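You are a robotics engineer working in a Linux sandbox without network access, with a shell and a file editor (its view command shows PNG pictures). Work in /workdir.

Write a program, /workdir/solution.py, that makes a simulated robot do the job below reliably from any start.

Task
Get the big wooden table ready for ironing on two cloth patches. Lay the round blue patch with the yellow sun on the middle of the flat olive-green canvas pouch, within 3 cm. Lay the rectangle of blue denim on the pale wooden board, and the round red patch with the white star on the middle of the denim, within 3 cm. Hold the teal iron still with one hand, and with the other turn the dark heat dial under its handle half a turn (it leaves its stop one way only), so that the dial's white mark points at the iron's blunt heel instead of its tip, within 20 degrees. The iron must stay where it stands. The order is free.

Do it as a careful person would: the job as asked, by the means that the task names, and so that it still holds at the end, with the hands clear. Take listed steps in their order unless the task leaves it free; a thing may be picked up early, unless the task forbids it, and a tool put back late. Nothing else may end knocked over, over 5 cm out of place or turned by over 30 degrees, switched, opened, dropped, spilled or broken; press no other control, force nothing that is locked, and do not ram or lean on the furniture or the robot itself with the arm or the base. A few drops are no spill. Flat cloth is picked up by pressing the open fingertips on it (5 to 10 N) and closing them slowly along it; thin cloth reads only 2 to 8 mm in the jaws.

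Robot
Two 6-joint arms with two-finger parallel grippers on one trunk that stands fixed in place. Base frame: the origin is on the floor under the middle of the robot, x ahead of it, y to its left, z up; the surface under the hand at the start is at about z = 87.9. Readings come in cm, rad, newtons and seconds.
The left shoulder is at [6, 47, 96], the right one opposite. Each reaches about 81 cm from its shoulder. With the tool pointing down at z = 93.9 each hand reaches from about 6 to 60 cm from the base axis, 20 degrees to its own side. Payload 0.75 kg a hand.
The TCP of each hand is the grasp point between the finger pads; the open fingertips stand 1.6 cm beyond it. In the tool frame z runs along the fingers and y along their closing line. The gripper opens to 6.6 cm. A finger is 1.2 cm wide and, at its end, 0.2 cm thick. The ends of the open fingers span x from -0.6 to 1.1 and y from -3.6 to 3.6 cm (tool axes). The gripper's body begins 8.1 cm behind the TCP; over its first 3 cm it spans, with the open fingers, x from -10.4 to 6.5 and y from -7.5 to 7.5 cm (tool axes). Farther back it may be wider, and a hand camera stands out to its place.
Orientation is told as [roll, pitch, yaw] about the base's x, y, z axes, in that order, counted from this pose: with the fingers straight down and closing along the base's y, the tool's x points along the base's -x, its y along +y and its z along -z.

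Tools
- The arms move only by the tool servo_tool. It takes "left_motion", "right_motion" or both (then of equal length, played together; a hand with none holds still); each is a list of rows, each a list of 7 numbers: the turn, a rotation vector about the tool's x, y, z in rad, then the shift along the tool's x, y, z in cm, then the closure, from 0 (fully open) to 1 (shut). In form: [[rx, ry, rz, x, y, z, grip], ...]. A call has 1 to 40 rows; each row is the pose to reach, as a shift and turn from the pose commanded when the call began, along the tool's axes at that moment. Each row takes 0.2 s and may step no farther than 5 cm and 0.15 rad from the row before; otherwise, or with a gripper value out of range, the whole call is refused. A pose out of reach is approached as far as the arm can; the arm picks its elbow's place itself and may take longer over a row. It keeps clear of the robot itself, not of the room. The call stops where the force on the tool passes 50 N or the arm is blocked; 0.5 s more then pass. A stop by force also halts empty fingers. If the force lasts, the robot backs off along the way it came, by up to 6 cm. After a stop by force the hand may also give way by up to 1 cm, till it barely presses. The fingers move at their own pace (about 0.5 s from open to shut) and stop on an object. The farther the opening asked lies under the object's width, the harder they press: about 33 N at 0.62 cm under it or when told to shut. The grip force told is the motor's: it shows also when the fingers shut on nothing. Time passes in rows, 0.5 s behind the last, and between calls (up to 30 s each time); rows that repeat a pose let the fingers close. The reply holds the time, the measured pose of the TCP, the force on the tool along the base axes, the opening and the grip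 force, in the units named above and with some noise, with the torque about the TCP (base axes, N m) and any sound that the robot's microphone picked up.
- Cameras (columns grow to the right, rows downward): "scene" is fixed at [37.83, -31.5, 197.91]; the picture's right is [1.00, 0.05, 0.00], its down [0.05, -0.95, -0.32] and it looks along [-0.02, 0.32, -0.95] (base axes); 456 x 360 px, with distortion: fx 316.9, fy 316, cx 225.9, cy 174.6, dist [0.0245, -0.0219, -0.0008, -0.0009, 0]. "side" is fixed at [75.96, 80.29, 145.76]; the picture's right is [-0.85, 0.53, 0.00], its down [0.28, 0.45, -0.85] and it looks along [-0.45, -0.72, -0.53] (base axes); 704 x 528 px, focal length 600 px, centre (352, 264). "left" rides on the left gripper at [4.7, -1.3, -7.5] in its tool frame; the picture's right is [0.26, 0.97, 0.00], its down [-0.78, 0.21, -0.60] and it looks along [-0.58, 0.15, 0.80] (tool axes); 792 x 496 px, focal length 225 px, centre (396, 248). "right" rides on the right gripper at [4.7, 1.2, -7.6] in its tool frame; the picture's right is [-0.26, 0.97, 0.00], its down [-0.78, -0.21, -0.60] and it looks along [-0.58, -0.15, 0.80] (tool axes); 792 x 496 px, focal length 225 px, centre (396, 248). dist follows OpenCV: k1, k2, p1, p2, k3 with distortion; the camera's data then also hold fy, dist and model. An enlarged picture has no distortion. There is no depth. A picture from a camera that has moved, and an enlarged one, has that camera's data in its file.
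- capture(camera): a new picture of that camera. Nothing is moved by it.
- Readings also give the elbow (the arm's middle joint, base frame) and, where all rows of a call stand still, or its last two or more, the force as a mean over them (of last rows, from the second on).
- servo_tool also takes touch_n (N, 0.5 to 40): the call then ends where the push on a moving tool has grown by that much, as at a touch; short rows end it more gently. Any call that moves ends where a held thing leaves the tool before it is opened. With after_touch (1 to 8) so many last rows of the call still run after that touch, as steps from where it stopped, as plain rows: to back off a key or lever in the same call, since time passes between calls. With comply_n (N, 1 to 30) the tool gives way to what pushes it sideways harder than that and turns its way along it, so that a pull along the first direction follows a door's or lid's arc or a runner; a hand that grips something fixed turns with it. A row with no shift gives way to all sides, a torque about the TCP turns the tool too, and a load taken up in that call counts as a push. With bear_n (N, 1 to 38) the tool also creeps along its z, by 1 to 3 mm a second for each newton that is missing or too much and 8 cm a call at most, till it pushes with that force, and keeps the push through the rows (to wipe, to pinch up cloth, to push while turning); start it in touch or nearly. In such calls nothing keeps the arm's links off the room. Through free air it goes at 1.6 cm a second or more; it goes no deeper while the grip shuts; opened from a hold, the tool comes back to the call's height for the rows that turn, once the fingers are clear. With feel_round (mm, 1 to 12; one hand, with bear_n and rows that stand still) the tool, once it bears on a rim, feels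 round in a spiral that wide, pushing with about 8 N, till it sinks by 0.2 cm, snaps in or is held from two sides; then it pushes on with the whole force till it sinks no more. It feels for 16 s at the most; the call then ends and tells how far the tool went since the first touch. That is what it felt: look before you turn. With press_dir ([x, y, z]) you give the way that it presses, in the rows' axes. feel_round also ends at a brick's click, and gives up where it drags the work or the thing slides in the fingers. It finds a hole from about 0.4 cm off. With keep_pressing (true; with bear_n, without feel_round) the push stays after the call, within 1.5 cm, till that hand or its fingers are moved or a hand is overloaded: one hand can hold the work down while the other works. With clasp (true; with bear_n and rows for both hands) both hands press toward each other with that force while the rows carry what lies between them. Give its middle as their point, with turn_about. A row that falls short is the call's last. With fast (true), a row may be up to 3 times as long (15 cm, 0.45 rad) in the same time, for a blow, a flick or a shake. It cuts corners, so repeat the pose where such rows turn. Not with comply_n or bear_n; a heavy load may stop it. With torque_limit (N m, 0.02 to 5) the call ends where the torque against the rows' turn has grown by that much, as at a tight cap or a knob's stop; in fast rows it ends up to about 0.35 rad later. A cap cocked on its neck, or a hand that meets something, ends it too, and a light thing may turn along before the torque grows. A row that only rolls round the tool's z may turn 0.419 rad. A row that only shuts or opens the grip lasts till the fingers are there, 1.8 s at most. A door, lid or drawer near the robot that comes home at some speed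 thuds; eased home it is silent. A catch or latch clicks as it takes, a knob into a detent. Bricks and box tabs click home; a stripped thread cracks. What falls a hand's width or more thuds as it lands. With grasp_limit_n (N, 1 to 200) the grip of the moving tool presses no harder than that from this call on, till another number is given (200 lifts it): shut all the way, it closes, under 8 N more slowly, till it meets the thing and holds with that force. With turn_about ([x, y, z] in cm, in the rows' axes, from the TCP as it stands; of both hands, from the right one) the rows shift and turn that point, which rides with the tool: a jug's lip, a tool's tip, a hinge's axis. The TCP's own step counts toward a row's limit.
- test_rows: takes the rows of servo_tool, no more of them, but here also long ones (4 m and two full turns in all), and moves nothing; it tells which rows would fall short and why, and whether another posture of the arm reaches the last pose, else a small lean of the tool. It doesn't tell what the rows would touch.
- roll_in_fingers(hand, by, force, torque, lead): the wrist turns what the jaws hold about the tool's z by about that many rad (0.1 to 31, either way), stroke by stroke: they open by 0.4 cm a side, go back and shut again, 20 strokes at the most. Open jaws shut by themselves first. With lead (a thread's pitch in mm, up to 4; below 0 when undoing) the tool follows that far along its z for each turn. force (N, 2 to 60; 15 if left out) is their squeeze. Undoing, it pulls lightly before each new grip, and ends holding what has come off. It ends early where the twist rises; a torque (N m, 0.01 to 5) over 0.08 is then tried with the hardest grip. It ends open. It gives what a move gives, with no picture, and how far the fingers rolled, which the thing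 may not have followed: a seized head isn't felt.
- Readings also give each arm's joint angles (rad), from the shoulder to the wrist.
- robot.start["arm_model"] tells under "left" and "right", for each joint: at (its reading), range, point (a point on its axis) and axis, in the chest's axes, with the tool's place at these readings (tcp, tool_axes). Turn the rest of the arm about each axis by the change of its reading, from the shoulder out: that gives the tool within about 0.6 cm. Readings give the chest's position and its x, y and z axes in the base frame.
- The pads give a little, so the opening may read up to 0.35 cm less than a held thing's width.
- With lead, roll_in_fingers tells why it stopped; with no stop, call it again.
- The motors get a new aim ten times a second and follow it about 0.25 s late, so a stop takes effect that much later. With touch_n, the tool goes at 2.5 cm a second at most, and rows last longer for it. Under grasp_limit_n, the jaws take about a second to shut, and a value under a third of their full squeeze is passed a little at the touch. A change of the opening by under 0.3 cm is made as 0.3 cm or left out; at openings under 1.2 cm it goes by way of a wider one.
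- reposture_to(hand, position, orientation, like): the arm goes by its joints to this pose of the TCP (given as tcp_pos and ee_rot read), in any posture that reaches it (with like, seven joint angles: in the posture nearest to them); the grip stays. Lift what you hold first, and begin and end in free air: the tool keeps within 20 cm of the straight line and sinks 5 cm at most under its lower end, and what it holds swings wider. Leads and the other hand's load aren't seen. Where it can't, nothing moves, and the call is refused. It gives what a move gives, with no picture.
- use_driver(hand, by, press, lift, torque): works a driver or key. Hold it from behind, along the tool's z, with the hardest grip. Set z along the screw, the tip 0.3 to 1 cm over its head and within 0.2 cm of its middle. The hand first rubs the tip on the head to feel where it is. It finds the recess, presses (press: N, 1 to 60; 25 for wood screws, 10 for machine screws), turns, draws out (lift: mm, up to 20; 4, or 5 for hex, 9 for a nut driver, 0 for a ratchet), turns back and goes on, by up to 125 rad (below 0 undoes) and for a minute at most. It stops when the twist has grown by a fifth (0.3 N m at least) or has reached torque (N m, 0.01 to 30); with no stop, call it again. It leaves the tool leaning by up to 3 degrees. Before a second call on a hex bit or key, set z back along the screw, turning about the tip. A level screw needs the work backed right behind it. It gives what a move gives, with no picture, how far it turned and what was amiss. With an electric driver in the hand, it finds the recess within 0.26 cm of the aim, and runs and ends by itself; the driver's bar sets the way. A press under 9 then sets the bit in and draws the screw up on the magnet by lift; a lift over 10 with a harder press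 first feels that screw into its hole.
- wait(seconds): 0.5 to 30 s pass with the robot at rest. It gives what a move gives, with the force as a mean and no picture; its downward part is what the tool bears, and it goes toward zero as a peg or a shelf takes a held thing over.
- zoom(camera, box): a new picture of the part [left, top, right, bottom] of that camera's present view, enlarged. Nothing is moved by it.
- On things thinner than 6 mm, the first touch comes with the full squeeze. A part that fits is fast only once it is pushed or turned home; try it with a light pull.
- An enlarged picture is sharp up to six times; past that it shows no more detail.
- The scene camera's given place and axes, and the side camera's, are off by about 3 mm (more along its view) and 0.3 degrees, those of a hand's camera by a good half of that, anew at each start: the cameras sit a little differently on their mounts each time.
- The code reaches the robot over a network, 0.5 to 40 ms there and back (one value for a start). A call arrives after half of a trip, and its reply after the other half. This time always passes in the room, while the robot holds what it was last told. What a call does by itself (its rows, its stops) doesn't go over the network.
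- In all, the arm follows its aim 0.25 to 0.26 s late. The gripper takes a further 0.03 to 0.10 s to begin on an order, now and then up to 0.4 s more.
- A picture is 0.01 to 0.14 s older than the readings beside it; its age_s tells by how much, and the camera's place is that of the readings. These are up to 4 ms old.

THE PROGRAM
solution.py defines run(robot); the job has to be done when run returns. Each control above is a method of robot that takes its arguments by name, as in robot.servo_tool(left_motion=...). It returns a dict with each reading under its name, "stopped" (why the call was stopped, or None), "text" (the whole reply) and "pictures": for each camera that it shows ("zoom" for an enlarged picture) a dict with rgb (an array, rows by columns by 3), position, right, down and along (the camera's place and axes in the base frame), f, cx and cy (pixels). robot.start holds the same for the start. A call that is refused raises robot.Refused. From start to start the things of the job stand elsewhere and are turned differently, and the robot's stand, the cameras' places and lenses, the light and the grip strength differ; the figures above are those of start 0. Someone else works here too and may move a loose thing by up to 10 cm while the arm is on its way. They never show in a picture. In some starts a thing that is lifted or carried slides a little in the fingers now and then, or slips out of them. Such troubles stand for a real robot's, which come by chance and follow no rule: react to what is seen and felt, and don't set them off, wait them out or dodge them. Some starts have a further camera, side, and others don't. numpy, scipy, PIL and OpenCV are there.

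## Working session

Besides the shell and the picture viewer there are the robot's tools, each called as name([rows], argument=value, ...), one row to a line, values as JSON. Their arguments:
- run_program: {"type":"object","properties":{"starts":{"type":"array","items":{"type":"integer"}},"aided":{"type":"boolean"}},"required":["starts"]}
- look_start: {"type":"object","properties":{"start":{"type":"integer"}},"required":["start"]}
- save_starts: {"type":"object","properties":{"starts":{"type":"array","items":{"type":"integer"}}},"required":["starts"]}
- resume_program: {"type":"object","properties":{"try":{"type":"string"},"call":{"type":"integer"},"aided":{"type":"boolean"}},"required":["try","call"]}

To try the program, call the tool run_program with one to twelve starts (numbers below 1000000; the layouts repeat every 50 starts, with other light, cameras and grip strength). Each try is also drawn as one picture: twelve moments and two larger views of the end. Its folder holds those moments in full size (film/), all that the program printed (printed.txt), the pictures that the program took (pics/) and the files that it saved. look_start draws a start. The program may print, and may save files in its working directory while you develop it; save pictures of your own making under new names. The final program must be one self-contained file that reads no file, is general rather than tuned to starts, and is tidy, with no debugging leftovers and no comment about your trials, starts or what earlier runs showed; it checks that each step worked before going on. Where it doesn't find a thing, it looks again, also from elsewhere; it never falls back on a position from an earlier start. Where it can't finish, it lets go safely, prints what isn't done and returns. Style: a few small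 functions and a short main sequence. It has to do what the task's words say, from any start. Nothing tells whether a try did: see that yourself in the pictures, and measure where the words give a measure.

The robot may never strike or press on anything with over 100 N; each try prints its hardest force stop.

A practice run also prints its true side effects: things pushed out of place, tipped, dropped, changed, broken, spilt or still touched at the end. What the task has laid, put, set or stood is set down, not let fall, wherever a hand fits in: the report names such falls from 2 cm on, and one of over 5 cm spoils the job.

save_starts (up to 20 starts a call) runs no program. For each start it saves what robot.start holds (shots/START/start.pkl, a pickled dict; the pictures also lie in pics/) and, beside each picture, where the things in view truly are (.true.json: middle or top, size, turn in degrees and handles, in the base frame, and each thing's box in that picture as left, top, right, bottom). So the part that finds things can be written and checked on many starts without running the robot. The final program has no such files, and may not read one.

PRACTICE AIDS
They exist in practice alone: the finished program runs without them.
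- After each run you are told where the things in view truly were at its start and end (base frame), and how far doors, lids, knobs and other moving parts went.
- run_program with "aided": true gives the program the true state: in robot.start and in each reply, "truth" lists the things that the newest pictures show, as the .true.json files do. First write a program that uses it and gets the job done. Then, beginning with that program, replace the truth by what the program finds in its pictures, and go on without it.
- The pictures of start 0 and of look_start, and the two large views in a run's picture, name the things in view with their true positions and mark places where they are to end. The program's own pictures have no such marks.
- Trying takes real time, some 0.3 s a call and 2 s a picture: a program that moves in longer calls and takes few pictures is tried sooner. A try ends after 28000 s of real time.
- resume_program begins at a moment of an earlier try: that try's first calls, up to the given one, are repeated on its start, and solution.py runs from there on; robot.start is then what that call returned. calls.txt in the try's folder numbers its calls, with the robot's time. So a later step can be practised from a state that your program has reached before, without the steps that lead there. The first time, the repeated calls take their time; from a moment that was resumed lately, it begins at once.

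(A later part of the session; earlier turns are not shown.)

```bash
cd /workdir && ls && wc -l src/*.py && cat src/a_geometry.py src/b_vision.py
```

```text
__pycache__
dev
pics
runs
shots
solution.py
src
start0
  198 src/a_geometry.py
  196 src/b_vision.py
  176 src/c_arm.py
  129 src/d_work.py
   56 src/e_patch.py
  132 src/f_denim.py
  114 src/g_dial.py
 1001 total
"""Lay out two patches and a piece of denim for ironing, and turn the iron's heat dial.

Lengths are in cm, angles in rad, and poses are 4 x 4 matrices in the base frame.
"""
import copy
import itertools

import cv2
import numpy as np
from numpy.linalg import inv, norm
from scipy.spatial import ConvexHull
from scipy.spatial.transform import Rotation


class Setback(Exception):
    """A step did not go as it should and has to be started again."""


# ---------------------------------------------------------------- geometry

UP = np.array([0.0, 0.0, 1.0])


def about_y(angle):
    c, s = np.cos(angle), np.sin(angle)
    return np.array([[c, 0, s], [0, 1, 0], [-s, 0, c]])


def about_z(angle):
    c, s = np.cos(angle), np.sin(angle)
    return np.array([[c, -s, 0], [s, c, 0], [0, 0, 1]])


def toward(heading):
    return about_z(heading)[:, 0]


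def heading_of(vector):
    return np.arctan2(vector[1], vector[0])


def wrapped(angle, period=2 * np.pi):
    return (angle + period / 2) % period - period / 2


def frame(axes, at, point=(0, 0, 0)):
    """The pose with these axes that has its own `point` at `at`."""
    pose = np.eye(4)
    pose[:3, :3], pose[:3, 3] = axes, at - axes @ point
    return pose


def shifted(pose, by):
    return frame(pose[:3, :3], pose[:3, 3] + by)


def placed(pose, points):
    return np.asarray(points) @ pose[:3, :3].T + pose[:3, 3]


def turn_of(pose):
    return Rotation.from_matrix(pose[:3, :3]).as_rotvec()


def way(start, end):
    """How far apart two poses are; a turn counts as the way that it makes the wrist go."""
    return max(norm((end - start)[:3, 3]), 18 * norm(turn_of(inv(start) @ end)))


def between(start, end, share):
    turn = Rotation.from_rotvec(share * turn_of(inv(start) @ end)).as_matrix()
    return frame(start[:3, :3] @ turn, start[:3, 3] + share * (end - start)[:3, 3])


def eased(count):
    """Shares of a way that begins and ends slowly."""
    return (1 - np.cos(np.pi * np.arange(1, count + 1) / count)) / 2


# ---------------------------------------------------------------- the things

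def ring(radius, z, x=0.0, y=0.0):
    return np.array([radius * toward(a) + (x, y, z) for a in np.arange(24) * np.pi / 12])


def ball(radius, z=0.0, x=0.0):
    return np.vstack([ring(radius * np.cos(a), z + radius * np.sin(a), x) for a in np.linspace(-1.5, 1.5, 9)])


def slab(length, width, *heights):
    return np.array(list(itertools.product((-length / 2, length / 2), (-width / 2, width / 2), heights)))


DIAL_X, DIAL_FOOT, DIAL_TOP = 1.5, 7.55, 8.3
HANDLE = np.array([(1.96, 6.3, -6.95), (1.74, 10.9, -5.8), (1.46, 12.6, -4.3),
                   (1.33, 13.3, 8.6), (1.65, 10.9, 11.6), (1.92, 7.6, 11.9)])  # radius, z, x


def iron_parts():
    """The iron's convex parts with their colours; its x runs from the tip to the heel."""
    half = np.array([(-13.8, 0, 1.5), (-12.1, 1.25, 0.75), (-6.7, 3.15, 0.75), (-1.6, 4.35, 0.55), (4, 5.4, 0.8),
                     (9, 5.7, 0.55), (14.1, 5.5, 1.45), (-12, 0, 4.5), (-8, 2.1, 4), (-2, 3.7, 4.55),
                     (14, 5.15, 4.85), (-8, 0, 7.5), (0.4, 1.7, 7.6), (2.2, 3.25, 6.85), (13.55, 4.1, 7.1)])
    knots = [ring(*HANDLE[0]), *(ball(*knot) for knot in HANDLE[1:-1]), ring(*HANDLE[-1])]
    parts = [("teal", [half, half * (1, -1, 1)]),
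             ("dark", [ring(2.03, DIAL_FOOT, DIAL_X), ring(1.93, DIAL_TOP - 0.1, DIAL_X)])]
    parts += [("white", pair) for pair in zip(knots, knots[1:])]
    parts += [("dark", [ring(0.55, 13.7, -4, y), ring(0.55, 14.5, -4, y)]) for y in (-0.83, 0.83)]
    return [(colour, np.vstack(points)) for colour, points in parts]


DISC = np.vstack([ring(3.4, 0.03), ring(3.5, 0.15), ring(3.4, 0.3)])
DENIM_SIZE = np.array([11.0, 8.5])
SHAPES = {
    "iron": iron_parts(),
    "pouch": [("olive", np.vstack([ball(0.8) + corner for corner in slab(15.4, 10.4, 0.8, 1.2)]))],
    "board": [("pale", slab(24, 14, 1.95, 2))],
    "denim": [("blue", slab(*DENIM_SIZE, 0, 0.3))],
    "blue patch": [("blue", DISC)],
    "red patch": [("red", DISC)],
}
HULLS = {name: [ConvexHull(points).equations for _, points in parts] for name, parts in SHAPES.items()}

# Mixes of a view's channels in which each colour stands out from what lies round it.
TINTS = {"blue": (-1, 0, 1, 0), "red": (1, -1, 0, 0), "olive": (-1.6, 1.6, -0.6, 0), "pale": (-1.6, 3, -1.1, 0),
         "teal": (-1.6, 1.6, 0, 0), "white": (0.7, -0.3, 0.9, 0), "dark": (-1, 0.4, 0, 0), "wood": (0, 0, 0, 1)}


def outside(planes, points):
    """How far the points lie outside a convex hull, given by its planes."""
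    return (points @ planes[:, :-1].T + planes[:, -1]).max(-1)


class Thing:
    """Something of known shape, with the middle of its foot `at` and its length along `yaw`."""

    def __init__(self, name, at, yaw):
        self.name, self.at, self.yaw = name, np.array(at, float), yaw
        self.match = self.seen = 0.0

    @property
    def pose(self):
        return frame(about_z(self.yaw), self.at)

    @property
    def top(self):
        return self.at + UP * SHAPES[self.name][0][1][:, 2].max()

    def beyond_rim(self, points):
        """How far the points lie outside it, seen from above."""
        footprint = ConvexHull(SHAPES[self.name][0][1][:, :2]).equations
        return outside(footprint, placed(inv(self.pose), points)[..., :2])

    def distance(self, points):
        return np.min([outside(hull, placed(inv(self.pose), points)) for hull in HULLS[self.name]], axis=0)

    def outline(self, view):
        """Points on its outline in a view, with their outward normals in the picture and their tints."""
        parts = [(colour, placed(self.pose, corners)) for colour, corners in SHAPES[self.name]]
        hulls = [ConvexHull(view.project(corners), qhull_options="QJ") for _, corners in parts]
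        found = []
        for i, ((colour, corners), hull) in enumerate(zip(parts, hulls)):
            loop = np.r_[hull.vertices, hull.vertices[0]]
            sides = np.diff(hull.points[loop], axis=0)
            lengths = np.clip(norm(sides, axis=1), 1e-9, 600)
            marks = np.arange(0, lengths.sum(), 4)
            k, share = np.divmod(np.interp(marks, np.r_[0, lengths.cumsum()], np.arange(len(loop))), 1)
            k = np.minimum(k.astype(int), len(sides) - 1)
            first, second = corners[loop[k]], corners[loop[k + 1]]
            points = first + share[:, None] * (second - first)
            normals = sides[k, ::-1] * (1, -1) / (norm(sides[k], axis=1, keepdims=True) + 1e-9)
            keep = np.minimum(view.depth(first), view.depth(second)) > 1
            for j, (other_colour, _) in enumerate(parts):
                if j > i or (j < i and other_colour == colour):
                    keep &= outside(hulls[j].equations, view.project(points) + normals) > 0
            found.append((points[keep], normals[keep], np.tile(TINTS[colour], (keep.sum(), 1))))
        return [np.vstack(column) for column in zip(*found)]


class Table(Thing):
    """The table top: `at` lies on its near edge and `yaw` points across it."""

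    def beyond_rim(self, points):
        return (self.at - points) @ toward(self.yaw)

    def distance(self, points):
        return np.maximum(points[..., 2] - self.at[2], self.beyond_rim(points))

    def outline(self, view):
        points = placed(self.pose, [(0, y, 0) for y in np.arange(-55, 55, 0.7)])
        points = points[view.depth(points) > 3]
        along, inward = (view.project(points + toward(self.yaw + a) / 10) - view.project(points)
                         for a in (np.pi / 2, 0))
        normals = along[:, ::-1] * (1, -1) / norm(along, axis=1, keepdims=True)
        normals *= -np.sign((normals * inward).sum(1, keepdims=True))
        return points, normals, np.tile(TINTS["wood"], (len(points), 1))


# ---------------------------------------------------------------- seeing

CELL = 0.35
GRID = np.dstack(np.meshgrid(np.arange(10, 82, CELL), np.arange(-70, 76, CELL), indexing="ij"))
CONTRASTS = {"iron": 0.4, "pouch": 0.3, "board": 0.15, "denim": 0.4, "blue patch": 0.3, "red patch": 0.2}


class View:
    """A picture, as log red, log green, log blue and warmth, with the pose of its camera."""

    def __init__(self, picture):
        axes = np.array([picture["right"], picture["down"], picture["along"]]).T
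        self.pose = frame(axes, np.array(picture["position"]))
        self.focal = np.array([picture["f"], picture.get("fy", picture["f"])])
        self.centre = np.array([picture["cx"], picture["cy"]]) - 0.5
        rgb = picture["rgb"]
        self.size = np.array(rgb.shape[1::-1])
        if "dist" in picture:
            lens = np.r_[np.c_[np.diag(self.focal), self.centre], [[0, 0, 1]]]
            rgb = cv2.undistort(rgb, lens, np.array(picture["dist"], float))
        rgb = cv2.GaussianBlur(np.float32(rgb), (0, 0), 0.7)
        self.channels = np.dstack([np.log(rgb + 25), rgb @ np.float32([1.25, 0, -1]) / 200])
        top = rgb.max(2)
        self.black = np.float32((top < 85) & (top - rgb.min(2) < 10 + 0.2 * top))

    def depth(self, points):
        return (points - self.pose[:3, 3]) @ self.pose[:3, 2]

    def project(self, points):
        local = placed(inv(self.pose), points)
        return local[..., :2] / np.maximum(local[..., 2:], 0.5) * self.focal + self.centre

    def colour(self, pixels):
        return cv2.remap(self.channels, np.float32(pixels), None, cv2.INTER_LINEAR, borderMode=cv2.BORDER_REPLICATE)

    def shows(self, pixels):
        """Whether the pixels lie in the picture and off the black robot."""
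        return cv2.remap(self.black, np.float32(pixels), None, cv2.INTER_LINEAR, borderValue=1) < 0.3

    def box_round(self, points):
        """The part of the picture that holds the points, or None where they lie outside it."""
        pixels = self.project(points)
        low, high = np.clip([pixels.min(0), pixels.max(0)], 0, self.size).astype(int)
        return [*low.tolist(), *high.tolist()] if min(high - low) >= 16 else None


def edges(view, thing, reach):
    """Points of the outline that have an edge within `reach` pixels, with normal, offset and weight."""
    points, normals, tints = thing.outline(view)
    thing.match = thing.seen = 0.0
    if not len(points):
        return points, normals, np.zeros(0), np.zeros(0)
    steps, spacing = np.linspace(-1.4 * reach, 1.4 * reach, 29, retstep=True)
    pixels = view.project(points)[:, None] + steps[:, None] * normals[:, None]
    along = normals[:, None, ::-1] * (1, -1)
    shade = np.mean([(view.colour(pixels + k * along) * tints[:, None]).sum(2) for k in (-1.3, 0, 1.3)], axis=0)
    window = np.ones((1, 9), np.uint8)
    if isinstance(thing, Table):  # the robot's own stand may lie right behind the table's edge
        window[:, 2:] = 0
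    seen = cv2.erode(np.uint8(view.shows(pixels)), window)
    drop = cv2.filter2D(shade, -1, np.array([[1, 2, 3, 3, 0, -3, -3, -2, -1]]) / 9)
    k = (drop * seen)[:, 4:-4].argmax(1) + 4
    before, peak, after = (drop[np.arange(len(k)), k + d] for d in (-1, 0, 1))
    offsets = steps[k] + spacing * np.clip((before - after) / (2 * (before - 2 * peak + after) - 1e-9), -1, 1)
    seen = seen[:, 14] > 0
    good = seen & (peak >= np.maximum(before, after)) & (peak > 0.03)
    thing.seen = seen.mean()
    thing.match = (good & (abs(offsets) < reach / 2)).sum() / max(seen.sum(), 1)
    return points[good], normals[good], offsets[good], np.minimum(peak[good] / 0.12, 1)


def fit(view, things, reaches, plays, camera_play=(1e-6, 1e-6), nudge=np.zeros(6)):
    """Move the things and the camera, each within its play, till the outlines lie on the picture's edges.

    The camera begins `nudge` plays off its place. Returns a score for how much of the outlines has found an edge.
    """
    def move(step):
        view.pose = frame(Rotation.from_rotvec(step[3:6]).as_matrix() @ view.pose[:3, :3], view.pose[:3, 3] + step[:3])
        for thing, (x, y, yaw) in zip(things, step[6:].reshape(-1, 3)):
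            thing.at, thing.yaw = thing.at + (x, y, 0), thing.yaw + yaw

    play = np.r_[np.repeat(camera_play, 3), np.outer(plays, (1, 1, 0.1)).ravel()]
    total = play * np.r_[nudge, np.zeros(3 * len(things))]
    move(total)
    for reach in reaches:
        axes, eye = view.pose[:3, :3], view.pose[:3, 3]
        equations = []
        for i, thing in enumerate(things):
            points, normals, offsets, weights = edges(view, thing, reach)
            local = (points - eye) @ axes
            gain = normals * view.focal / local[:, 2:]
            gain = np.c_[gain, -(gain * local[:, :2]).sum(1) / local[:, 2]] @ axes.T
            rows = np.zeros((len(points), len(play)))
            rows[:, :6] = -np.c_[gain, np.cross(points - eye, gain)]
            rows[:, 6 + 3 * i:9 + 3 * i] = np.c_[gain[:, :2], np.cross(points - thing.at, gain)[:, 2]]
            equations.append((rows, offsets, weights))
        rows, offsets, weights = (np.concatenate(column) for column in zip(*equations))
        step = np.zeros(len(play))
        for scale in reach * np.array([2, 1, 0.5, 0.3, 0.3]):
            trust = weights / (1 + ((offsets - rows @ step) / scale) ** 2) ** 2 / (reach / 2) ** 2
            step = np.linalg.solve(rows.T * trust @ rows + np.diag(play ** -2),
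                                   rows.T * trust @ offsets - total / play ** 2)
        total += step
        move(step)
    return trust.sum() - 0.1 * norm(total / play) ** 2


def fit_hand_view(view, things, plays):
    """The camera's pose and copies of the things, from the best of wide and narrow fits with different beginnings."""
    nudges = np.r_[np.zeros((3, 6)), 1.8 * np.eye(3, 6), -1.8 * np.eye(3, 6)]
    fits = []
    for nudge, skipped in itertools.zip_longest(nudges, (0, 4), fillvalue=2):
        camera, *copies = map(copy.copy, (view, *things))
        score = fit(camera, copies, (60, 45, 30, 20, 12, 7, 4, 4)[skipped:], plays, (0.8, 0.035), nudge)
        fits.append((score, camera.pose, copies))
    return max(fits, key=lambda found: found[0])[1:]


def from_above(view, colour, height):
    """The picture's tint on GRID at a height, and where it is seen."""
    pixels = view.project(np.dstack([GRID, np.full(GRID.shape[:2], height)]))
    return view.colour(pixels) @ np.float32(TINTS[colour]), np.float32(view.shows(pixels))


def stencils(name, yaw):
    """The cells just inside a thing's rim, and the cells that have another colour."""
    half = int((norm(SHAPES[name][0][1][:, :2], axis=1).max() + 2) / CELL)
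    axis = np.arange(-half, half + 1) * CELL
    beyond = Thing(name, (0, 0, 0), yaw).beyond_rim(np.dstack(np.meshgrid(axis, axis, 0, indexing="ij")))
    inner, outer = beyond < 0, (beyond >= 0) & (beyond < 1.6)
    if name != "iron":
        inner &= beyond > -2.2
    if name.endswith("patch"):
        outer |= beyond < -2.6
    return np.float32(inner / inner.sum()), np.float32(outer / outer.sum())


def candidates(view, name, table_height, count=3):
    """The likeliest places of a thing in a view, each with a score."""
    colour, corners = SHAPES[name][0]
    shade, seen = from_above(view, colour, table_height + corners[:, 2].mean())

    def statistics(stencil):
        share, first, second = (cv2.filter2D(seen * shade ** k, -1, stencil, borderType=0) for k in range(3))
        share = np.maximum(share, 1e-3)
        return share, first / share, np.maximum(second / share - (first / share) ** 2, 0)

    def score(yaw):
        (seen_in, mean_in, spread_in), (seen_out, mean_out, spread_out) = map(statistics, stencils(name, yaw))
        step = mean_in - mean_out
        clearness = step / np.sqrt(step ** 2 + 2 * (spread_in + spread_out) + CONTRASTS[name] ** 2 / 4)
        return clearness * np.clip(np.minimum(seen_out + 0.2, seen_in) / 0.7, 0, 1)

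    yaws = np.radians(np.arange(0, 360 if name == "iron" else 1 if name.endswith("patch") else 180, 7.5))
    scores, found = np.array([score(yaw) for yaw in yaws]), []
    for _ in range(count):
        k, i, j = np.unravel_index(scores.argmax(), scores.shape)
        found.append((scores[k, i, j], Thing(name, (*GRID[i, j], table_height), yaws[k])))
        scores[:, norm(GRID - GRID[i, j], axis=2) < 6] = -1
    return found


def find_table(view, height):
    """The long straight line ahead of the robot at which the wood begins."""
    shade, _ = from_above(view, "wood", height)
    rise = np.clip(cv2.filter2D(shade, -1, np.array([[-1, -1, -1, 0, 1, 1, 1]]).T / 3), -0.3, 0.6)
    columns = np.flatnonzero(abs(GRID[0, :, 1]) < 55)

    def strength(line):
        row, yaw = line
        rows = np.round(row - np.tan(yaw) * GRID[0, columns, 1] / CELL).astype(int)
        return rise[np.clip(rows, 0, len(rise) - 1), columns].mean()

    row, yaw = max(itertools.product(range(len(rise) // 2), np.arange(-0.3, 0.3, 0.005)), key=strength)
    table = Table("table", (GRID[row, 0, 0], 0, height), yaw)
    fit(view, [table], (4, 3, 3), [1])
    return table


def mark_turn(view, iron, expected):
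    """How far the dial's mark is turned clockwise from the iron's tip, or None where glare hides it."""
    turns = np.radians(np.arange(-16, 290, 2))
    dial = placed(iron.pose, (DIAL_X, 0, DIAL_TOP + 0.1))

    def along_mark(aside):
        bar = np.linspace((0.9, aside, 0), (1.55, aside, 0), 9)
        return view.colour(view.project(np.array([dial + bar @ about_z(iron.yaw + np.pi - t).T for t in turns])))

    def ridge(width):
        left, right = ((along_mark(0) - along_mark(aside))[..., 0] for aside in (width, -width))
        return np.percentile(np.minimum(left, right), 30, axis=1)

    strength = np.maximum(ridge(0.2), ridge(0.3)) / (1 + (turns - expected) ** 2)
    return turns[strength.argmax()] if strength.max() > 0.18 else None
```

```bash
cd /workdir && cat src/c_arm.py src/d_work.py
```

```text
# ---------------------------------------------------------------- the arms

UPPER_ARM, UPPER_ARM_LEAN, FOREARM, HAND = 30.587, 0.196, 30.0, 19.97
# The joints' ranges, less the postures with a straight elbow or wrist.
LOWEST = np.array([-3.0, -1.8, 0.5, -3.0, 0.15, -3.0])
HIGHEST = np.array([3.0, 1.2, 2.95, 3.0, 2.15, 3.0])
# How far the six joints' readings and the shoulder's x, y and z in the survey are apt to be off.
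DOUBTS = np.array([0.02, 0.02, 0.02, 0.04, 0.04, 0.04, 0.6, 0.6, 0.6])
OPEN = 6.6
TIPS = np.array([0, 0, 1.6])
CAMERA = np.array([4.7, 0, -7.5])
# Balls (x, y, z, radius) that fill half a finger, counted from its pad, and the rest of the hand.
FINGER_BALLS = np.array([(0.4, 0.1, 1.4, 0.2), (0.6, 0.5, 0, 0.5), (1.1, 1.3, -1.7, 0.55), (1.3, 0.9, -2.4, 0.55),
                         (1.6, 2.1, -3.3, 0.55), (2.1, 2.2, -4.8, 0.55), (1.2, 1.8, -6.3, 1.1)])
HAND_BALLS = np.array([*((0, y, -8.7, 2.2) for y in (-6, -3, 0, 3, 6)), (5.3, -1, -8.3, 1.6), (5.3, 1, -8.3, 1.6),
                       (-9.2, -1.2, -12.3, 3.2), (-9.2, 1.2, -12.3, 3.2),
                       *((0, 0, z, 3.8) for z in (-12, -16, -20))])


def pointing(heading, dip=np.pi / 2, roll=0.0):
    """Tool axes with the fingers along `heading`, `dip` below level; unrolled, the camera is underneath."""
    return about_z(heading) @ about_y(np.pi / 2 + dip) @ about_z(roll)


def gaps(balls, others):
    """How far each ball is from the nearest of the others."""
    apart = norm(balls[..., :, None, :3] - others[..., None, :, :3], axis=-1)
    return (apart - others[..., None, :, 3]).min(-1) - balls[..., 3]


class Arm:
    """One arm. Its joint angles and poses are the readings, put right by what the hand's camera has seen."""

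    def __init__(self, robot, side):
        self.robot, self.side, self.reading = robot, side, robot.start
        self.sign = 1 if side == "left" else -1
        self.shoulder = np.array([6.0, 47.0 * self.sign, 96.0])
        self.offsets = np.zeros(6)
        self.leads = np.zeros(6)  # from -1 to 1: where each joint's command stands within its slack
        self.opening = OPEN

    def read(self, name):
        return np.array(self.reading[f"{self.side}_{name}"])

    @property
    def joints(self):
        signs = (-self.sign, 1, 1, -self.sign, 1, -self.sign)
        return self.read("joint angles")[[0, 1, 3, 4, 5, 6]] * signs + self.offsets

    @property
    def read_pose(self):
        return frame(Rotation.from_euler("xyz", self.read("ee_rot")).as_matrix() @ pointing(0), self.read("tcp_pos"))

    @property
    def pose(self):
        return self.forward(self.joints)

    def calibrate(self, seen):
        """Change the joints' offsets and the shoulder's place as little as explains where the hand is seen."""
        def change(pose):
            return np.r_[(pose - self.pose)[:3, 3], turn_of(pose @ inv(self.pose))]

        for _ in range(2):
            gains = np.array([change(self.forward(self.joints + step)) / 1e-4 for step in 1e-4 * np.eye(6)])
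            gains = np.c_[gains.T, np.eye(6, 3)] * DOUBTS
            update = DOUBTS * (gains.T @ np.linalg.solve(gains @ gains.T + 1e-6 * np.eye(6), change(seen)))
            self.offsets, self.shoulder = self.offsets + update[:6], self.shoulder + update[6:]

    def elbow(self, joints):
        return self.shoulder + UPPER_ARM * about_z(joints[0]) @ about_y(joints[1] + UPPER_ARM_LEAN) @ UP

    def forward(self, joints):
        waist, lift, bend, roll, pitch, spin = joints
        forearm = about_z(waist) @ about_y(lift + bend)
        hand = forearm @ about_z(roll) @ about_y(pitch) @ about_z(spin)
        return frame(hand, self.elbow(joints) + (FOREARM * forearm + HAND * hand) @ UP)

    def inverse(self, pose):
        """The joint angles for a pose; beyond the arm's reach they have a straight elbow."""
        wrist = placed(pose, -HAND * UP) - self.shoulder
        fold = np.arccos(min((wrist @ wrist - UPPER_ARM ** 2 - FOREARM ** 2) / (2 * UPPER_ARM * FOREARM), 1))
        lift = np.arccos(wrist[2] / norm(wrist)) - np.arctan2(np.sin(fold), UPPER_ARM / FOREARM + np.cos(fold))
        rest = (about_z(heading_of(wrist)) @ about_y(lift + fold)).T @ pose[:3, :3]
        return np.array([heading_of(wrist), lift - UPPER_ARM_LEAN, fold + UPPER_ARM_LEAN, heading_of(rest[:, 2]),
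                         np.arccos(np.clip(rest[2, 2], -1, 1)), np.arctan2(rest[2, 1], -rest[2, 0])])

    def leeway(self, pose):
        """The least that any joint has left to go at a pose; below 0 it is out of reach."""
        joints = self.inverse(pose)
        return min(*(joints - LOWEST), *(HIGHEST - joints))

    def balls(self, joints, opening=OPEN):
        """Balls that fill the hand and the forearm; the first eight are the fingers' ends."""
        pose = self.forward(joints)
        fingers = (FINGER_BALLS[:, None] + (0, opening / 2, 0, 0)) * [(x, y, 1, 1) for x in (1, -1) for y in (1, -1)]
        hand = np.r_[fingers.reshape(-1, 4), HAND_BALLS]
        forearm = np.linspace(placed(pose, -HAND * UP), self.elbow(joints), 7)
        return np.r_[np.c_[placed(pose, hand[:, :3]), hand[:, 3]], np.c_[forearm, np.full(7, 3.3)]]

    def take_up_slack(self, path, pressing):
        """A joint that turns back stands still till its command has crossed the slack: add that to the path."""
        reach = norm((placed(self.pose, -HAND * UP) - self.shoulder)[:2])
        slack = np.array([2, 2 + 0.36 * reach, 8, 4, 4, 2]) / 1000
        first = self.leads
        for last, joints in zip([self.joints, *path], path):
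            self.leads = np.clip(self.leads + (joints - last) / 0.002, -1, 1)
            if pressing:
                self.leads[1] = 1
            yield joints + slack * (self.leads - first)

    def play(self, path, openings=None, **options):
        """Go through a list of joint angles; a call that ends early or elsewhere is a setback."""
        openings = np.broadcast_to(self.opening if openings is None else openings, len(path))
        marks = [(self.forward(self.joints - self.offsets), self.opening)]
        for joints, opening in zip(self.take_up_slack(path, "bear_n" in options), openings):
            last, pose = marks[-1][0], self.forward(joints - self.offsets)
            count = int(way(last, pose) / 2.6) + 1
            marks += [(between(last, pose, (k + 1) / count), opening) for k in range(count)]
        for first in range(0, len(marks) - 1, 40):
            (start, _), *part = marks[first:first + 41]
            steps = [(inv(start) @ pose, opening) for pose, opening in part]
            rows = np.array([[*turn_of(step), *step[:3, 3], 1 - opening / OPEN] for step, opening in steps])
            self.reading = self.robot.servo_tool(**{f"{self.side}_motion": rows.tolist()}, **options)
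            end, self.opening = part[-1]
            if self.reading["stopped"] or way(self.forward(self.joints - self.offsets), end) > 5.5:
                raise Setback(f"the {self.side} arm was stopped: {self.reading['stopped'] or 'it fell short'}")

    def follow(self, poses, openings=None, **options):
        self.play([self.inverse(pose) for pose in poses], openings, **options)

    def glide(self, pose, stride=1.5, **options):
        """Go straight to a pose, by about `stride` a row."""
        shares = eased(int(way(self.pose, pose) / stride) + 2)
        self.follow([between(self.pose, pose, share) for share in shares], **options)

    def settle(self, pose):
        """Glide to a pose, and again while the soft joints rest off it."""
        for _ in range(3):
            self.glide(pose, stride=1.0)
            if norm((pose - self.pose)[:3, 3]) < 0.2:
                break
        if way(self.pose, pose) > 1.3:
            raise Setback(f"the {self.side} hand did not get where it was sent")

    def lift_off(self, height):
        """Rise by the shoulder alone, so that fingertips that were pressing do not skid."""
        angle = height / norm((self.pose[:3, 3] - self.shoulder)[:2])
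        self.play([self.joints - share * angle * np.eye(6)[1] for share in eased(5)])

    def bearing(self, force):
        """The options with which a call presses down."""
        return {"bear_n": force, "press_dir": (-self.pose[2, :3]).tolist()}

    def touch_down(self, force, **options):
        self.follow([self.pose] * 10, **self.bearing(force), **options)

    def set_jaws(self, opening, rows=1, **options):
        self.follow([self.pose] * rows, np.linspace(self.opening, opening, rows + 1)[1:], **options)

    def grip(self, what, force, least, most, **options):
        """Shut the jaws and check that they have met something of the right width."""
        self.set_jaws(0, grasp_limit_n=force, **options)
        self.check_grip(what, least, most)

    def release(self):
        """Open fully. Jaws that hold ignore a small change of the opening, so ease the squeeze first."""
        for force in (1, 200, 1):
            if self.opening == 0 or self.read("gripper_force") > 2:
                self.set_jaws(0, grasp_limit_n=force)
                self.set_jaws(OPEN)

    def check_grip(self, what, least, most):
        if not least <= self.read("finger_gap") <= most:
            raise Setback(f"the {what} is not in the jaws, which read {self.read('finger_gap'):.1f} cm")


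# ---------------------------------------------------------------- the workplace

NOMINAL_HEIGHT = 88.0  # the table's height in the survey; each hand's camera finds its own height above it
BASES = {"denim": ("board",), "blue patch": ("pouch",), "red patch": ("board", "denim")}


class Workplace:
    """Both arms and what is known of the things on the table."""

    def __init__(self, robot):
        self.robot = robot
        self.arms = [Arm(robot, "left"), Arm(robot, "right")]
        self.things = {"table": find_table(View(robot.start["pictures"]["scene"]), NOMINAL_HEIGHT)}
        self.dial_turn = 0.0

    def __getitem__(self, name):
        if name not in self.things:
            raise Setback(f"the {name} is nowhere to be seen")
        return self.things[name]

    def capture(self, camera):
        return View(self.robot.capture(camera=camera)["pictures"][camera])

    def zoom(self, camera, box):
        return View(self.robot.zoom(camera=camera, box=box)["pictures"]["zoom"])

    def survey(self):
        """Take the hands out of the way and find everything anew."""
        for arm in self.arms:
            self.park(arm)
        view = self.capture("scene")
        self.things = {"table": find_table(view, NOMINAL_HEIGHT)}
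        for name in SHAPES:
            self.search(name, view, lambda box: self.zoom("scene", box))

    def search(self, name, view, enlarge):
        """Take the likeliest place in a view at which an enlarged picture shows the thing's outline."""
        for _, thing in candidates(view, name, NOMINAL_HEIGHT):
            box = view.box_round(placed(thing.pose, slab(*np.ptp(SHAPES[name][0][1], axis=0)[:2] + 8, 0, 8)))
            if box is None:
                continue
            close_up = enlarge(box)
            centimetre = close_up.focal[0] / close_up.depth(thing.at)
            self.rest_on_base(thing, close_up)
            fit(close_up, [thing], centimetre * np.array([2, 1.2, 0.7, 0.5, 0.5]), [2])
            if thing.match > 0.6 and thing.seen > 0.4:
                self.things[name] = thing
                return

    def rest_on_base(self, thing, view):
        """Move a thing along the line of sight up onto what it lies on."""
        for base in (self.things[name] for name in BASES.get(thing.name, ()) if name in self.things):
            sight = view.pose[:3, 3] - thing.at
            raised = thing.at + sight * (base.top - thing.at)[2] / sight[2]
            if base.beyond_rim(raised) < 0:
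                thing.at = raised

    def hand_view(self, arm, box=None):
        view = self.capture(arm.side) if box is None else self.zoom(arm.side, box)
        view.pose = arm.pose @ inv(arm.read_pose) @ view.pose
        return view

    def look(self, arm, thing):
        """Put the hand's pose and a thing's place right by the hand's camera; the other things are landmarks."""
        view = self.hand_view(arm)
        mount = inv(view.pose) @ arm.pose
        landmarks = [other for other in self.things.values() if other is not thing]
        view.pose, (found, *_) = fit_hand_view(view, [thing, *landmarks], [1] + [0.3] * len(landmarks))
        if found.match < 0.42 or found.seen < 0.1:
            raise Setback(f"the {thing.name} is not where it was")
        thing.at, thing.yaw = found.at, found.yaw
        arm.calibrate(view.pose @ mount)
        return view

    def clearance(self, balls):
        """How far each ball is from the table and the things on it."""
        return np.min([thing.distance(balls[..., :3]) for thing in self.things.values()], axis=0) - balls[..., 3]

    def ease(self, arm, *poses, opening=OPEN):
        """A score for how freely an arm can take these poses; below 0 it cannot."""
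        leeway = min(arm.leeway(pose) for pose in poses)
        if leeway < 0:
            return -np.inf
        room = min(self.clearance(arm.balls(arm.inverse(pose), opening)[8:]).min() for pose in poses)
        return min(room, 3) + 10 * min(leeway, 0.3) if room > 0.3 else -np.inf

    def travel(self, arm, pose, room=3.0):
        """Go to a pose by the joints, with the shoulder raised just enough to keep clear of everything."""
        start, end = arm.joints, arm.inverse(pose)
        other = next(other.balls(other.joints) for other in self.arms if other is not arm)

        def route(lift):
            shares = eased(int(max(abs(end - start).sum() / 0.09, 45 * lift)) + 3)[:, None]
            across = np.clip((shares - lift / 3) / (1 - 2 * lift / 3), 0, 1)
            raised = np.minimum(3 * np.minimum(shares, 1 - shares), lift)
            return start + across * (end - start) - raised * np.eye(6)[1]

        def freedom(path):
            balls = np.array([arm.balls(joints) for joints in path])
            free = np.minimum(self.clearance(balls), gaps(balls, other)).min(1)
            return min(free.min(), room, 0.9 * free[0], 0.9 * free[-1])

        lift = max(np.arange(0, 0.8, 0.06), key=lambda lift: freedom(route(lift)) - lift)
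        arm.play(route(lift))

    def approach(self, arm, thing, pose, offsets):
        """Come up to a pose that goes with a thing, by way of offsets from it, and look at each but the last."""
        relative = inv(thing.pose) @ pose
        self.travel(arm, shifted(pose, offsets[0]))
        for offset in offsets[1:]:
            self.look(arm, thing)
            arm.settle(shifted(thing.pose @ relative, offset))

    def park(self, arm):
        pose = frame(pointing(0.8 * arm.sign, 1.47), arm.shoulder + (16, 17 * arm.sign, 20))
        if norm((pose - arm.pose)[:3, 3]) > 4:
            self.travel(arm, pose)

    def arm_for(self, *things):
        return min(self.arms, key=lambda arm: max(norm(thing.at - arm.shoulder) for thing in things))


def best(options, score, what):
    scores = [score(option) for option in options]
    if max(scores, default=-np.inf) == -np.inf:
        raise Setback(f"there is no room or reach to {what}")
    return options[np.argmax(scores)]
```

```bash
cd /workdir && cat src/e_patch.py src/f_denim.py src/g_dial.py
```

```text
# ---------------------------------------------------------------- the patches

HEADINGS = np.radians(np.arange(-180, 180, 15))
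LEANS = (0, 0.15, -0.15, 0.3, -0.3)
PATCH_GRIP = (4.5, 6.58)


def take_patch(work, arm, patch):
    """A patch is stiff and wider than the jaws: wedge its rim between the fingertips and pinch it there."""
    neighbours = [thing for thing in work.things.values()
                  if thing is not patch and thing.at[2] == patch.at[2] and not isinstance(thing, Table)]

    def score(pose):
        tracks = placed(pose, [(x, y, TIPS[2]) for x in (-0.6, 1, 2.6) for y in (-3.6, 3.6)])
        room = min(2, -work["table"].beyond_rim(tracks).max(), *(n.beyond_rim(tracks).min() for n in neighbours))
        return work.ease(arm, pose, shifted(pose, 7 * UP)) + 3 * room - 15 * abs(pose[2, 0])

    poses = [frame(pointing(heading, np.pi / 2 - lean), patch.at + 3 * toward(heading), TIPS)
             for heading in HEADINGS for lean in (0, 0.15, -0.15, 0.3, -0.3)]
    pose = best(poses, lambda pose: score(pose) - 0.2 * abs(arm.inverse(pose)[5]), f"take the {patch.name}")
    work.approach(arm, patch, pose, (7 * UP, 1.8 * UP, 0.5 * UP))
    arm.touch_down(2)
    inward = np.cross(arm.pose[:3, 1], -UP)
    arm.glide(shifted(arm.pose, 2.4 * inward), stride=0.4, **arm.bearing(2))
    arm.grip(patch.name, 12, *PATCH_GRIP)
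    del work.things[patch.name]
    arm.glide(shifted(arm.pose, 3.5 * UP))
    arm.check_grip(patch.name, *PATCH_GRIP)


def put_patch(work, arm, name, base):
    """Set the held patch down on the middle of its base and draw the fingers off its rim."""
    ahead = 0.6 + np.sqrt(3.5 ** 2 - (arm.read("finger_gap") / 2) ** 2)

    def score(pose):
        spin = abs(arm.inverse(pose) - arm.joints)[5]
        return work.ease(arm, pose, shifted(pose, 6 * UP - 2 * pose[:3, 0])) - 10 * abs(pose[2, 0]) + 4 * pose[2, 0] - 0.3 * spin

    poses = [frame(pointing(heading, np.pi / 2 - lean), base.top + ahead * toward(heading), TIPS)
             for heading in HEADINGS for lean in (0, 0.15, -0.15, 0.3, -0.3, -0.45)]
    work.approach(arm, base, best(poses, score, f"lay the {name}"), (2 * UP, 0.5 * UP))
    arm.check_grip(name, *PATCH_GRIP)
    arm.touch_down(2)
    arm.release()
    outward = np.cross(arm.pose[:3, 1], UP)
    arm.glide(shifted(arm.pose, 1.5 * outward + 2 * UP), stride=0.6)
    arm.glide(shifted(arm.pose, 3 * UP))


def lay_patch(work, name):
    patch, base = work[name], work[BASES[name][-1]]
    arm = work.arm_for(patch, base)
    take_patch(work, arm, patch)
    put_patch(work, arm, name, base)


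# ---------------------------------------------------------------- the denim

INSET = 1.7  # how far inside the table's edge the denim's middle stays while its end overhangs
DENIM_GRIP = (0, 0.8)
SCOOP_DIP = 0.6
LOWER_TIP = np.array([0, OPEN / 2, TIPS[2]])


def slide(work, arm, thing, goal):
    """Press the fingertips on the middle of a flat thing and draw it to `goal`."""
    def score(pose):
        poses = [shifted(pose, by + height * UP) for by in (0, goal - thing.at) for height in (0, 7)]
        camera_beyond_edge = max(work["table"].beyond_rim(placed(poses[-1], CAMERA)), -2.5)
        return work.ease(arm, *poses) - camera_beyond_edge - 10 * abs(pose[2, 0]) - 0.5 * abs(arm.inverse(pose)[5])

    spot = thing.top + 0.5 * toward(work["table"].yaw)
    poses = [frame(pointing(heading, np.pi / 2 - lean), spot, TIPS) for heading in HEADINGS for lean in LEANS]
    arm.set_jaws(1.5)
    work.approach(arm, thing, best(poses, score, f"slide the {thing.name}"), (7 * UP, 2 * UP, 0.5 * UP))
    arm.touch_down(4)
    for _ in range(4):
        work.look(arm, thing)
        before, rest = arm.pose, goal - thing.at
        if norm(rest) < 0.5:
            break
        arm.glide(shifted(before, rest), stride=0.8, **arm.bearing(4))
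        thing.at[:2] += (arm.pose - before)[:2, 3]
    arm.lift_off(6)
    work.look(arm, thing)
    arm.set_jaws(OPEN)


def scoop(heading, tip, dip=SCOOP_DIP):
    """The pose with one open finger above the other and the lower one's tip at `tip`."""
    return frame(pointing(heading, dip, -np.pi / 2), tip, LOWER_TIP)


def extents(denim, heading):
    """How far from the denim's middle its rim and its farthest corner lie along a heading."""
    shares = abs(toward(heading - denim.yaw)[:2]) + 1e-6
    return min(DENIM_SIZE / 2 / shares), DENIM_SIZE / 2 @ shares


def scoop_way(denim, table, heading):
    """How far the lower finger gets under the overhang, and the poses that lead down and in there."""
    rim, _ = extents(denim, heading)
    back = max(rim - 2.1, (0.8 - table.beyond_rim(denim.at)) / np.cos(heading - table.yaw))
    stations = ((rim + 5, 3.5), (rim + 3, -3.2), (back, -3.2))
    return rim - back, [scoop(heading, denim.at - off * toward(heading) + height * UP) for off, height in stations]


def scoop_score(work, arm, denim, heading):
    bite, poses = scoop_way(denim, work["table"], heading)
    askew = abs(wrapped(heading - denim.yaw, np.pi / 2))
    return work.ease(arm, *poses, shifted(poses[-1], 8 * UP)) + 2 * bite - 2 * askew if bite > 1 else -np.inf


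def slide_over_edge(work, arm, denim, headings):
    table = work["table"]
    others = [thing for thing in work.things.values() if thing not in (denim, table)]
    nearest = denim.at + (INSET + table.beyond_rim(denim.at)) * toward(table.yaw)

    def score(goal):
        rim = placed(denim.pose, slab(*DENIM_SIZE, 0))
        track = np.linspace(rim, rim + goal - denim.at, 9)[1:]
        room = min(0.5, *(thing.beyond_rim(np.linspace(track, track[:, [1, 3, 0, 2]], 6)).min() for thing in others))
        ease = max(scoop_score(work, arm, Thing(denim.name, goal, denim.yaw), heading) for heading in headings)
        return ease + 5 * room - 0.15 * norm(goal - denim.at)

    goals = [nearest + along * toward(table.yaw + np.pi / 2) for along in range(-4, 20, 2)]
    goal = best(goals, score, "slide the denim to the edge")
    if norm(goal - denim.at) > 0.6:
        slide(work, arm, denim, goal)


def take_denim(work, arm, denim, headings):
    """Raise the overhanging end on the lower finger and shut the jaws on its faces; tell how the denim is held."""
    table = work["table"]
    heading = best(headings, lambda heading: scoop_score(work, arm, denim, heading), "get under the denim")
    work.travel(arm, scoop_way(denim, table, heading)[1][0])
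    for station in (1, 2):
        work.look(arm, denim)
        bite, poses = scoop_way(denim, table, heading)
        if bite < 0.6:
            raise Setback("the denim does not overhang the table's edge")
        arm.settle(poses[station])
    rim, corner = extents(denim, heading)
    ahead = rim - bite / np.cos(SCOOP_DIP)
    arm.settle(shifted(poses[2], (3.2 + hanging_height(ahead + corner)) * UP))
    arm.set_jaws(1.3, rows=8)
    arm.grip(denim.name, 200, *DENIM_GRIP)
    del work.things[denim.name]
    arm.glide(shifted(arm.pose, 3.5 * UP))
    return ahead, corner


def hanging_height(length):
    """How high the open jaws' lower tip is when, shut, they hold so long a flat thing with its far end down."""
    return length * np.sin(SCOOP_DIP) - OPEN / 2 * np.cos(SCOOP_DIP) + 0.3


def put_denim(work, arm, board, ahead, corner):
    """Rest the far end on the board, let the near end down on the lower finger and draw that out."""
    def station(heading, back, height, dip=SCOOP_DIP):
        return scoop(heading, board.top - (ahead + 1 + back) * toward(heading) + height * UP, dip)

    def score(heading):
        carry = [between(arm.pose, station(heading, 0, height + 1.5), share) for share in eased(6)]
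        poses = [station(heading, 0, height), station(heading, 0.5, 1.3), station(heading, 4.5, 1.4, 1.0)]
        return work.ease(arm, *carry, *poses) - 0.03 * way(arm.pose, carry[-1])

    height = hanging_height(ahead + corner)
    heading = best(HEADINGS, score, "lay the denim")
    arm.glide(station(heading, 0, height + 1.5))
    work.look(arm, board)
    arm.settle(station(heading, 0, height))
    arm.check_grip("denim", *DENIM_GRIP)
    arm.set_jaws(OPEN, rows=12)
    arm.settle(station(heading, 0.5, 1.3))
    arm.glide(station(heading, 4.5, 1.4, 1.0), stride=0.6)
    arm.glide(shifted(arm.pose, 5 * UP))


def lay_denim(work):
    """The denim is stiff and wider than the jaws: slide it part way over the table's edge and take it there."""
    denim, board = work["denim"], work["board"]
    arm = work.arm_for(denim, board)
    headings = work["table"].yaw + np.arange(-0.8, 0.81, 0.1)
    slide_over_edge(work, arm, denim, headings)
    put_denim(work, arm, board, *take_denim(work, arm, denim, headings))


# ---------------------------------------------------------------- the dial

DIAL_JAWS = 5.3
DIAL_GRIP, HANDLE_GRIP = (3.3, 4.5), (1.8, 4.6)
FINGER_CORNER = np.array([-0.6, 0, TIPS[2]])


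def at_dial(iron, heading, dip, height=0.0):
    """The pose that reaches under the handle to the dial's foot; the heading counts from the iron's heel."""
    spot = (DIAL_X, 0, DIAL_FOOT + height) - 0.25 * toward(heading)
    return iron.pose @ frame(pointing(heading, dip, np.pi), spot, FINGER_CORNER)


def way_to_dial(pose):
    back = -toward(heading_of(pose[:3, 2]))
    return [7 * back + 3 * UP, 3.5 * back + 1.2 * UP, 0.5 * UP]


def way_to_handle(pose):
    return [-8 * pose[:3, 2] + UP, -4.5 * pose[:3, 2], 0 * UP]


def sweeps(work, arm):
    """The dips and ranges of headings in which a hand can swing round the dial, with score and room taken."""
    for dip, side in itertools.product((0.34, 0.4, 0.47, 0.56), (90, -90)):
        headings = np.radians(side + np.arange(-25, 26, 2.5))
        poses = [at_dial(work["iron"], heading, dip) for heading in headings]
        eases = [work.ease(arm, *(shifted(pose, by) for by in way_to_dial(pose)), opening=5) for pose in poses]
        for first, last in itertools.combinations(range(len(poses)), 2):
            if 6 <= last - first <= 13 and (ease := min(eases[first:last + 1])) > 0:
                balls = [arm.balls(arm.inverse(poses[k]), DIAL_JAWS) for k in (first, (first + last) // 2, last)]
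                yield ease + 0.5 * (last - first), (dip, headings[first], headings[last]), np.vstack(balls)


def holds(work, arm):
    """The poses in which a hand can grip the handle, with score and room taken."""
    knots = placed(work["iron"].pose, HANDLE[:, [2, 0, 1]] * (1, 0, 1))
    spots = ((0, 0.75), (1, 0.3), (2, 0.55), (2, 0.9), (3, 0.5), (4, 0.1))
    for (k, share), heading, dip, side in itertools.product(spots, HEADINGS, np.arange(0.1, 1.6, 0.15), (1, -1)):
        along = knots[k + 1] - knots[k]
        z = pointing(heading, dip)[:, 2]
        y = side * np.cross(z, along) / norm(along)
        if norm(y) > 0.6:
            pose = frame(np.c_[np.cross(y, z) / norm(y), y / norm(y), z], knots[k] + share * along, (0, 0, 0.4))
            if (ease := work.ease(arm, *(shifted(pose, by) for by in way_to_handle(pose)))) > 0:
                yield ease + pose[2, 0] + 2 * norm(y), pose, arm.balls(arm.inverse(pose), HANDLE_GRIP[1])


def plan_dial(work):
    """Which arm holds the iron, and where, and how the other one swings round the dial."""
    plans = []
    for turner, holder in (work.arms, work.arms[::-1]):
        for (swing, sweep, swept), (grasp, hold, balls) in itertools.product(sweeps(work, turner), holds(work, holder)):
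            apart = gaps(balls, swept).min()
            if apart > 1:
                plans.append((1.5 * swing + grasp + 2 * min(apart, 3), holder, hold, turner, sweep))
    return best(plans, lambda plan: plan[0], "hold the iron and turn its dial")[1:]


def read_dial(work, arm):
    """Find the iron in the hand's camera and note the dial's turn; tell whether its mark showed."""
    iron = work["iron"]
    box = work.look(arm, iron).box_round(placed(iron.pose, ring(3.5, DIAL_TOP, DIAL_X)))
    turn = mark_turn(work.hand_view(arm, box), iron, work.dial_turn)
    if turn is not None:
        work.dial_turn = turn
    return turn is not None


def swing(arm, iron, turn):
    """Take the hand round the dial's axis."""
    def turned(share):
        axis = placed(iron.pose, (DIAL_X, 0, 0))
        return frame(about_z(share * turn), axis, axis) @ arm.pose

    arm.follow([turned(share) for share in eased(int(abs(arm.inverse(turned(1)) - arm.joints).max() / 0.06) + 3)])


def stroke(work, arm, start, turn, dip):
    """Pinch the dial at one heading, turn it clockwise and let it go."""
    arm.settle(at_dial(work["iron"], start, dip, 0.3))
    arm.touch_down(2)
    arm.grip("dial", 20, *DIAL_GRIP)
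    swing(arm, work["iron"], -turn)
    work.dial_turn += turn
    arm.set_jaws(DIAL_JAWS)
    arm.settle(at_dial(work["iron"], start - turn, dip, 0.5))


def turn_dial(work):
    iron = work["iron"]
    holder, hold, turner, (dip, low, high) = plan_dial(work)
    work.approach(holder, iron, hold, way_to_handle(hold))
    holder.grip("iron's handle", 20, *HANDLE_GRIP)
    heading = middle = (low + high) / 2
    way_in = way_to_dial(at_dial(iron, middle, dip))
    turner.set_jaws(DIAL_JAWS)
    work.approach(turner, iron, at_dial(iron, middle, dip), way_in)
    for _ in range(24):
        read_dial(work, turner)
        rest = np.pi - work.dial_turn
        if abs(rest) < np.radians(7):
            break
        turn = np.clip(rest, low - high, high - low)
        swing(turner, iron, middle + turn / 2 - heading)
        read_dial(work, turner)
        stroke(work, turner, middle + turn / 2, turn, dip)
        heading = middle - turn / 2
    swing(turner, iron, middle - heading)
    turner.glide(shifted(turner.pose, way_in[0]), stride=0.8)
    holder.release()
    holder.glide(shifted(holder.pose, way_to_handle(hold)[0]), stride=0.8)
```

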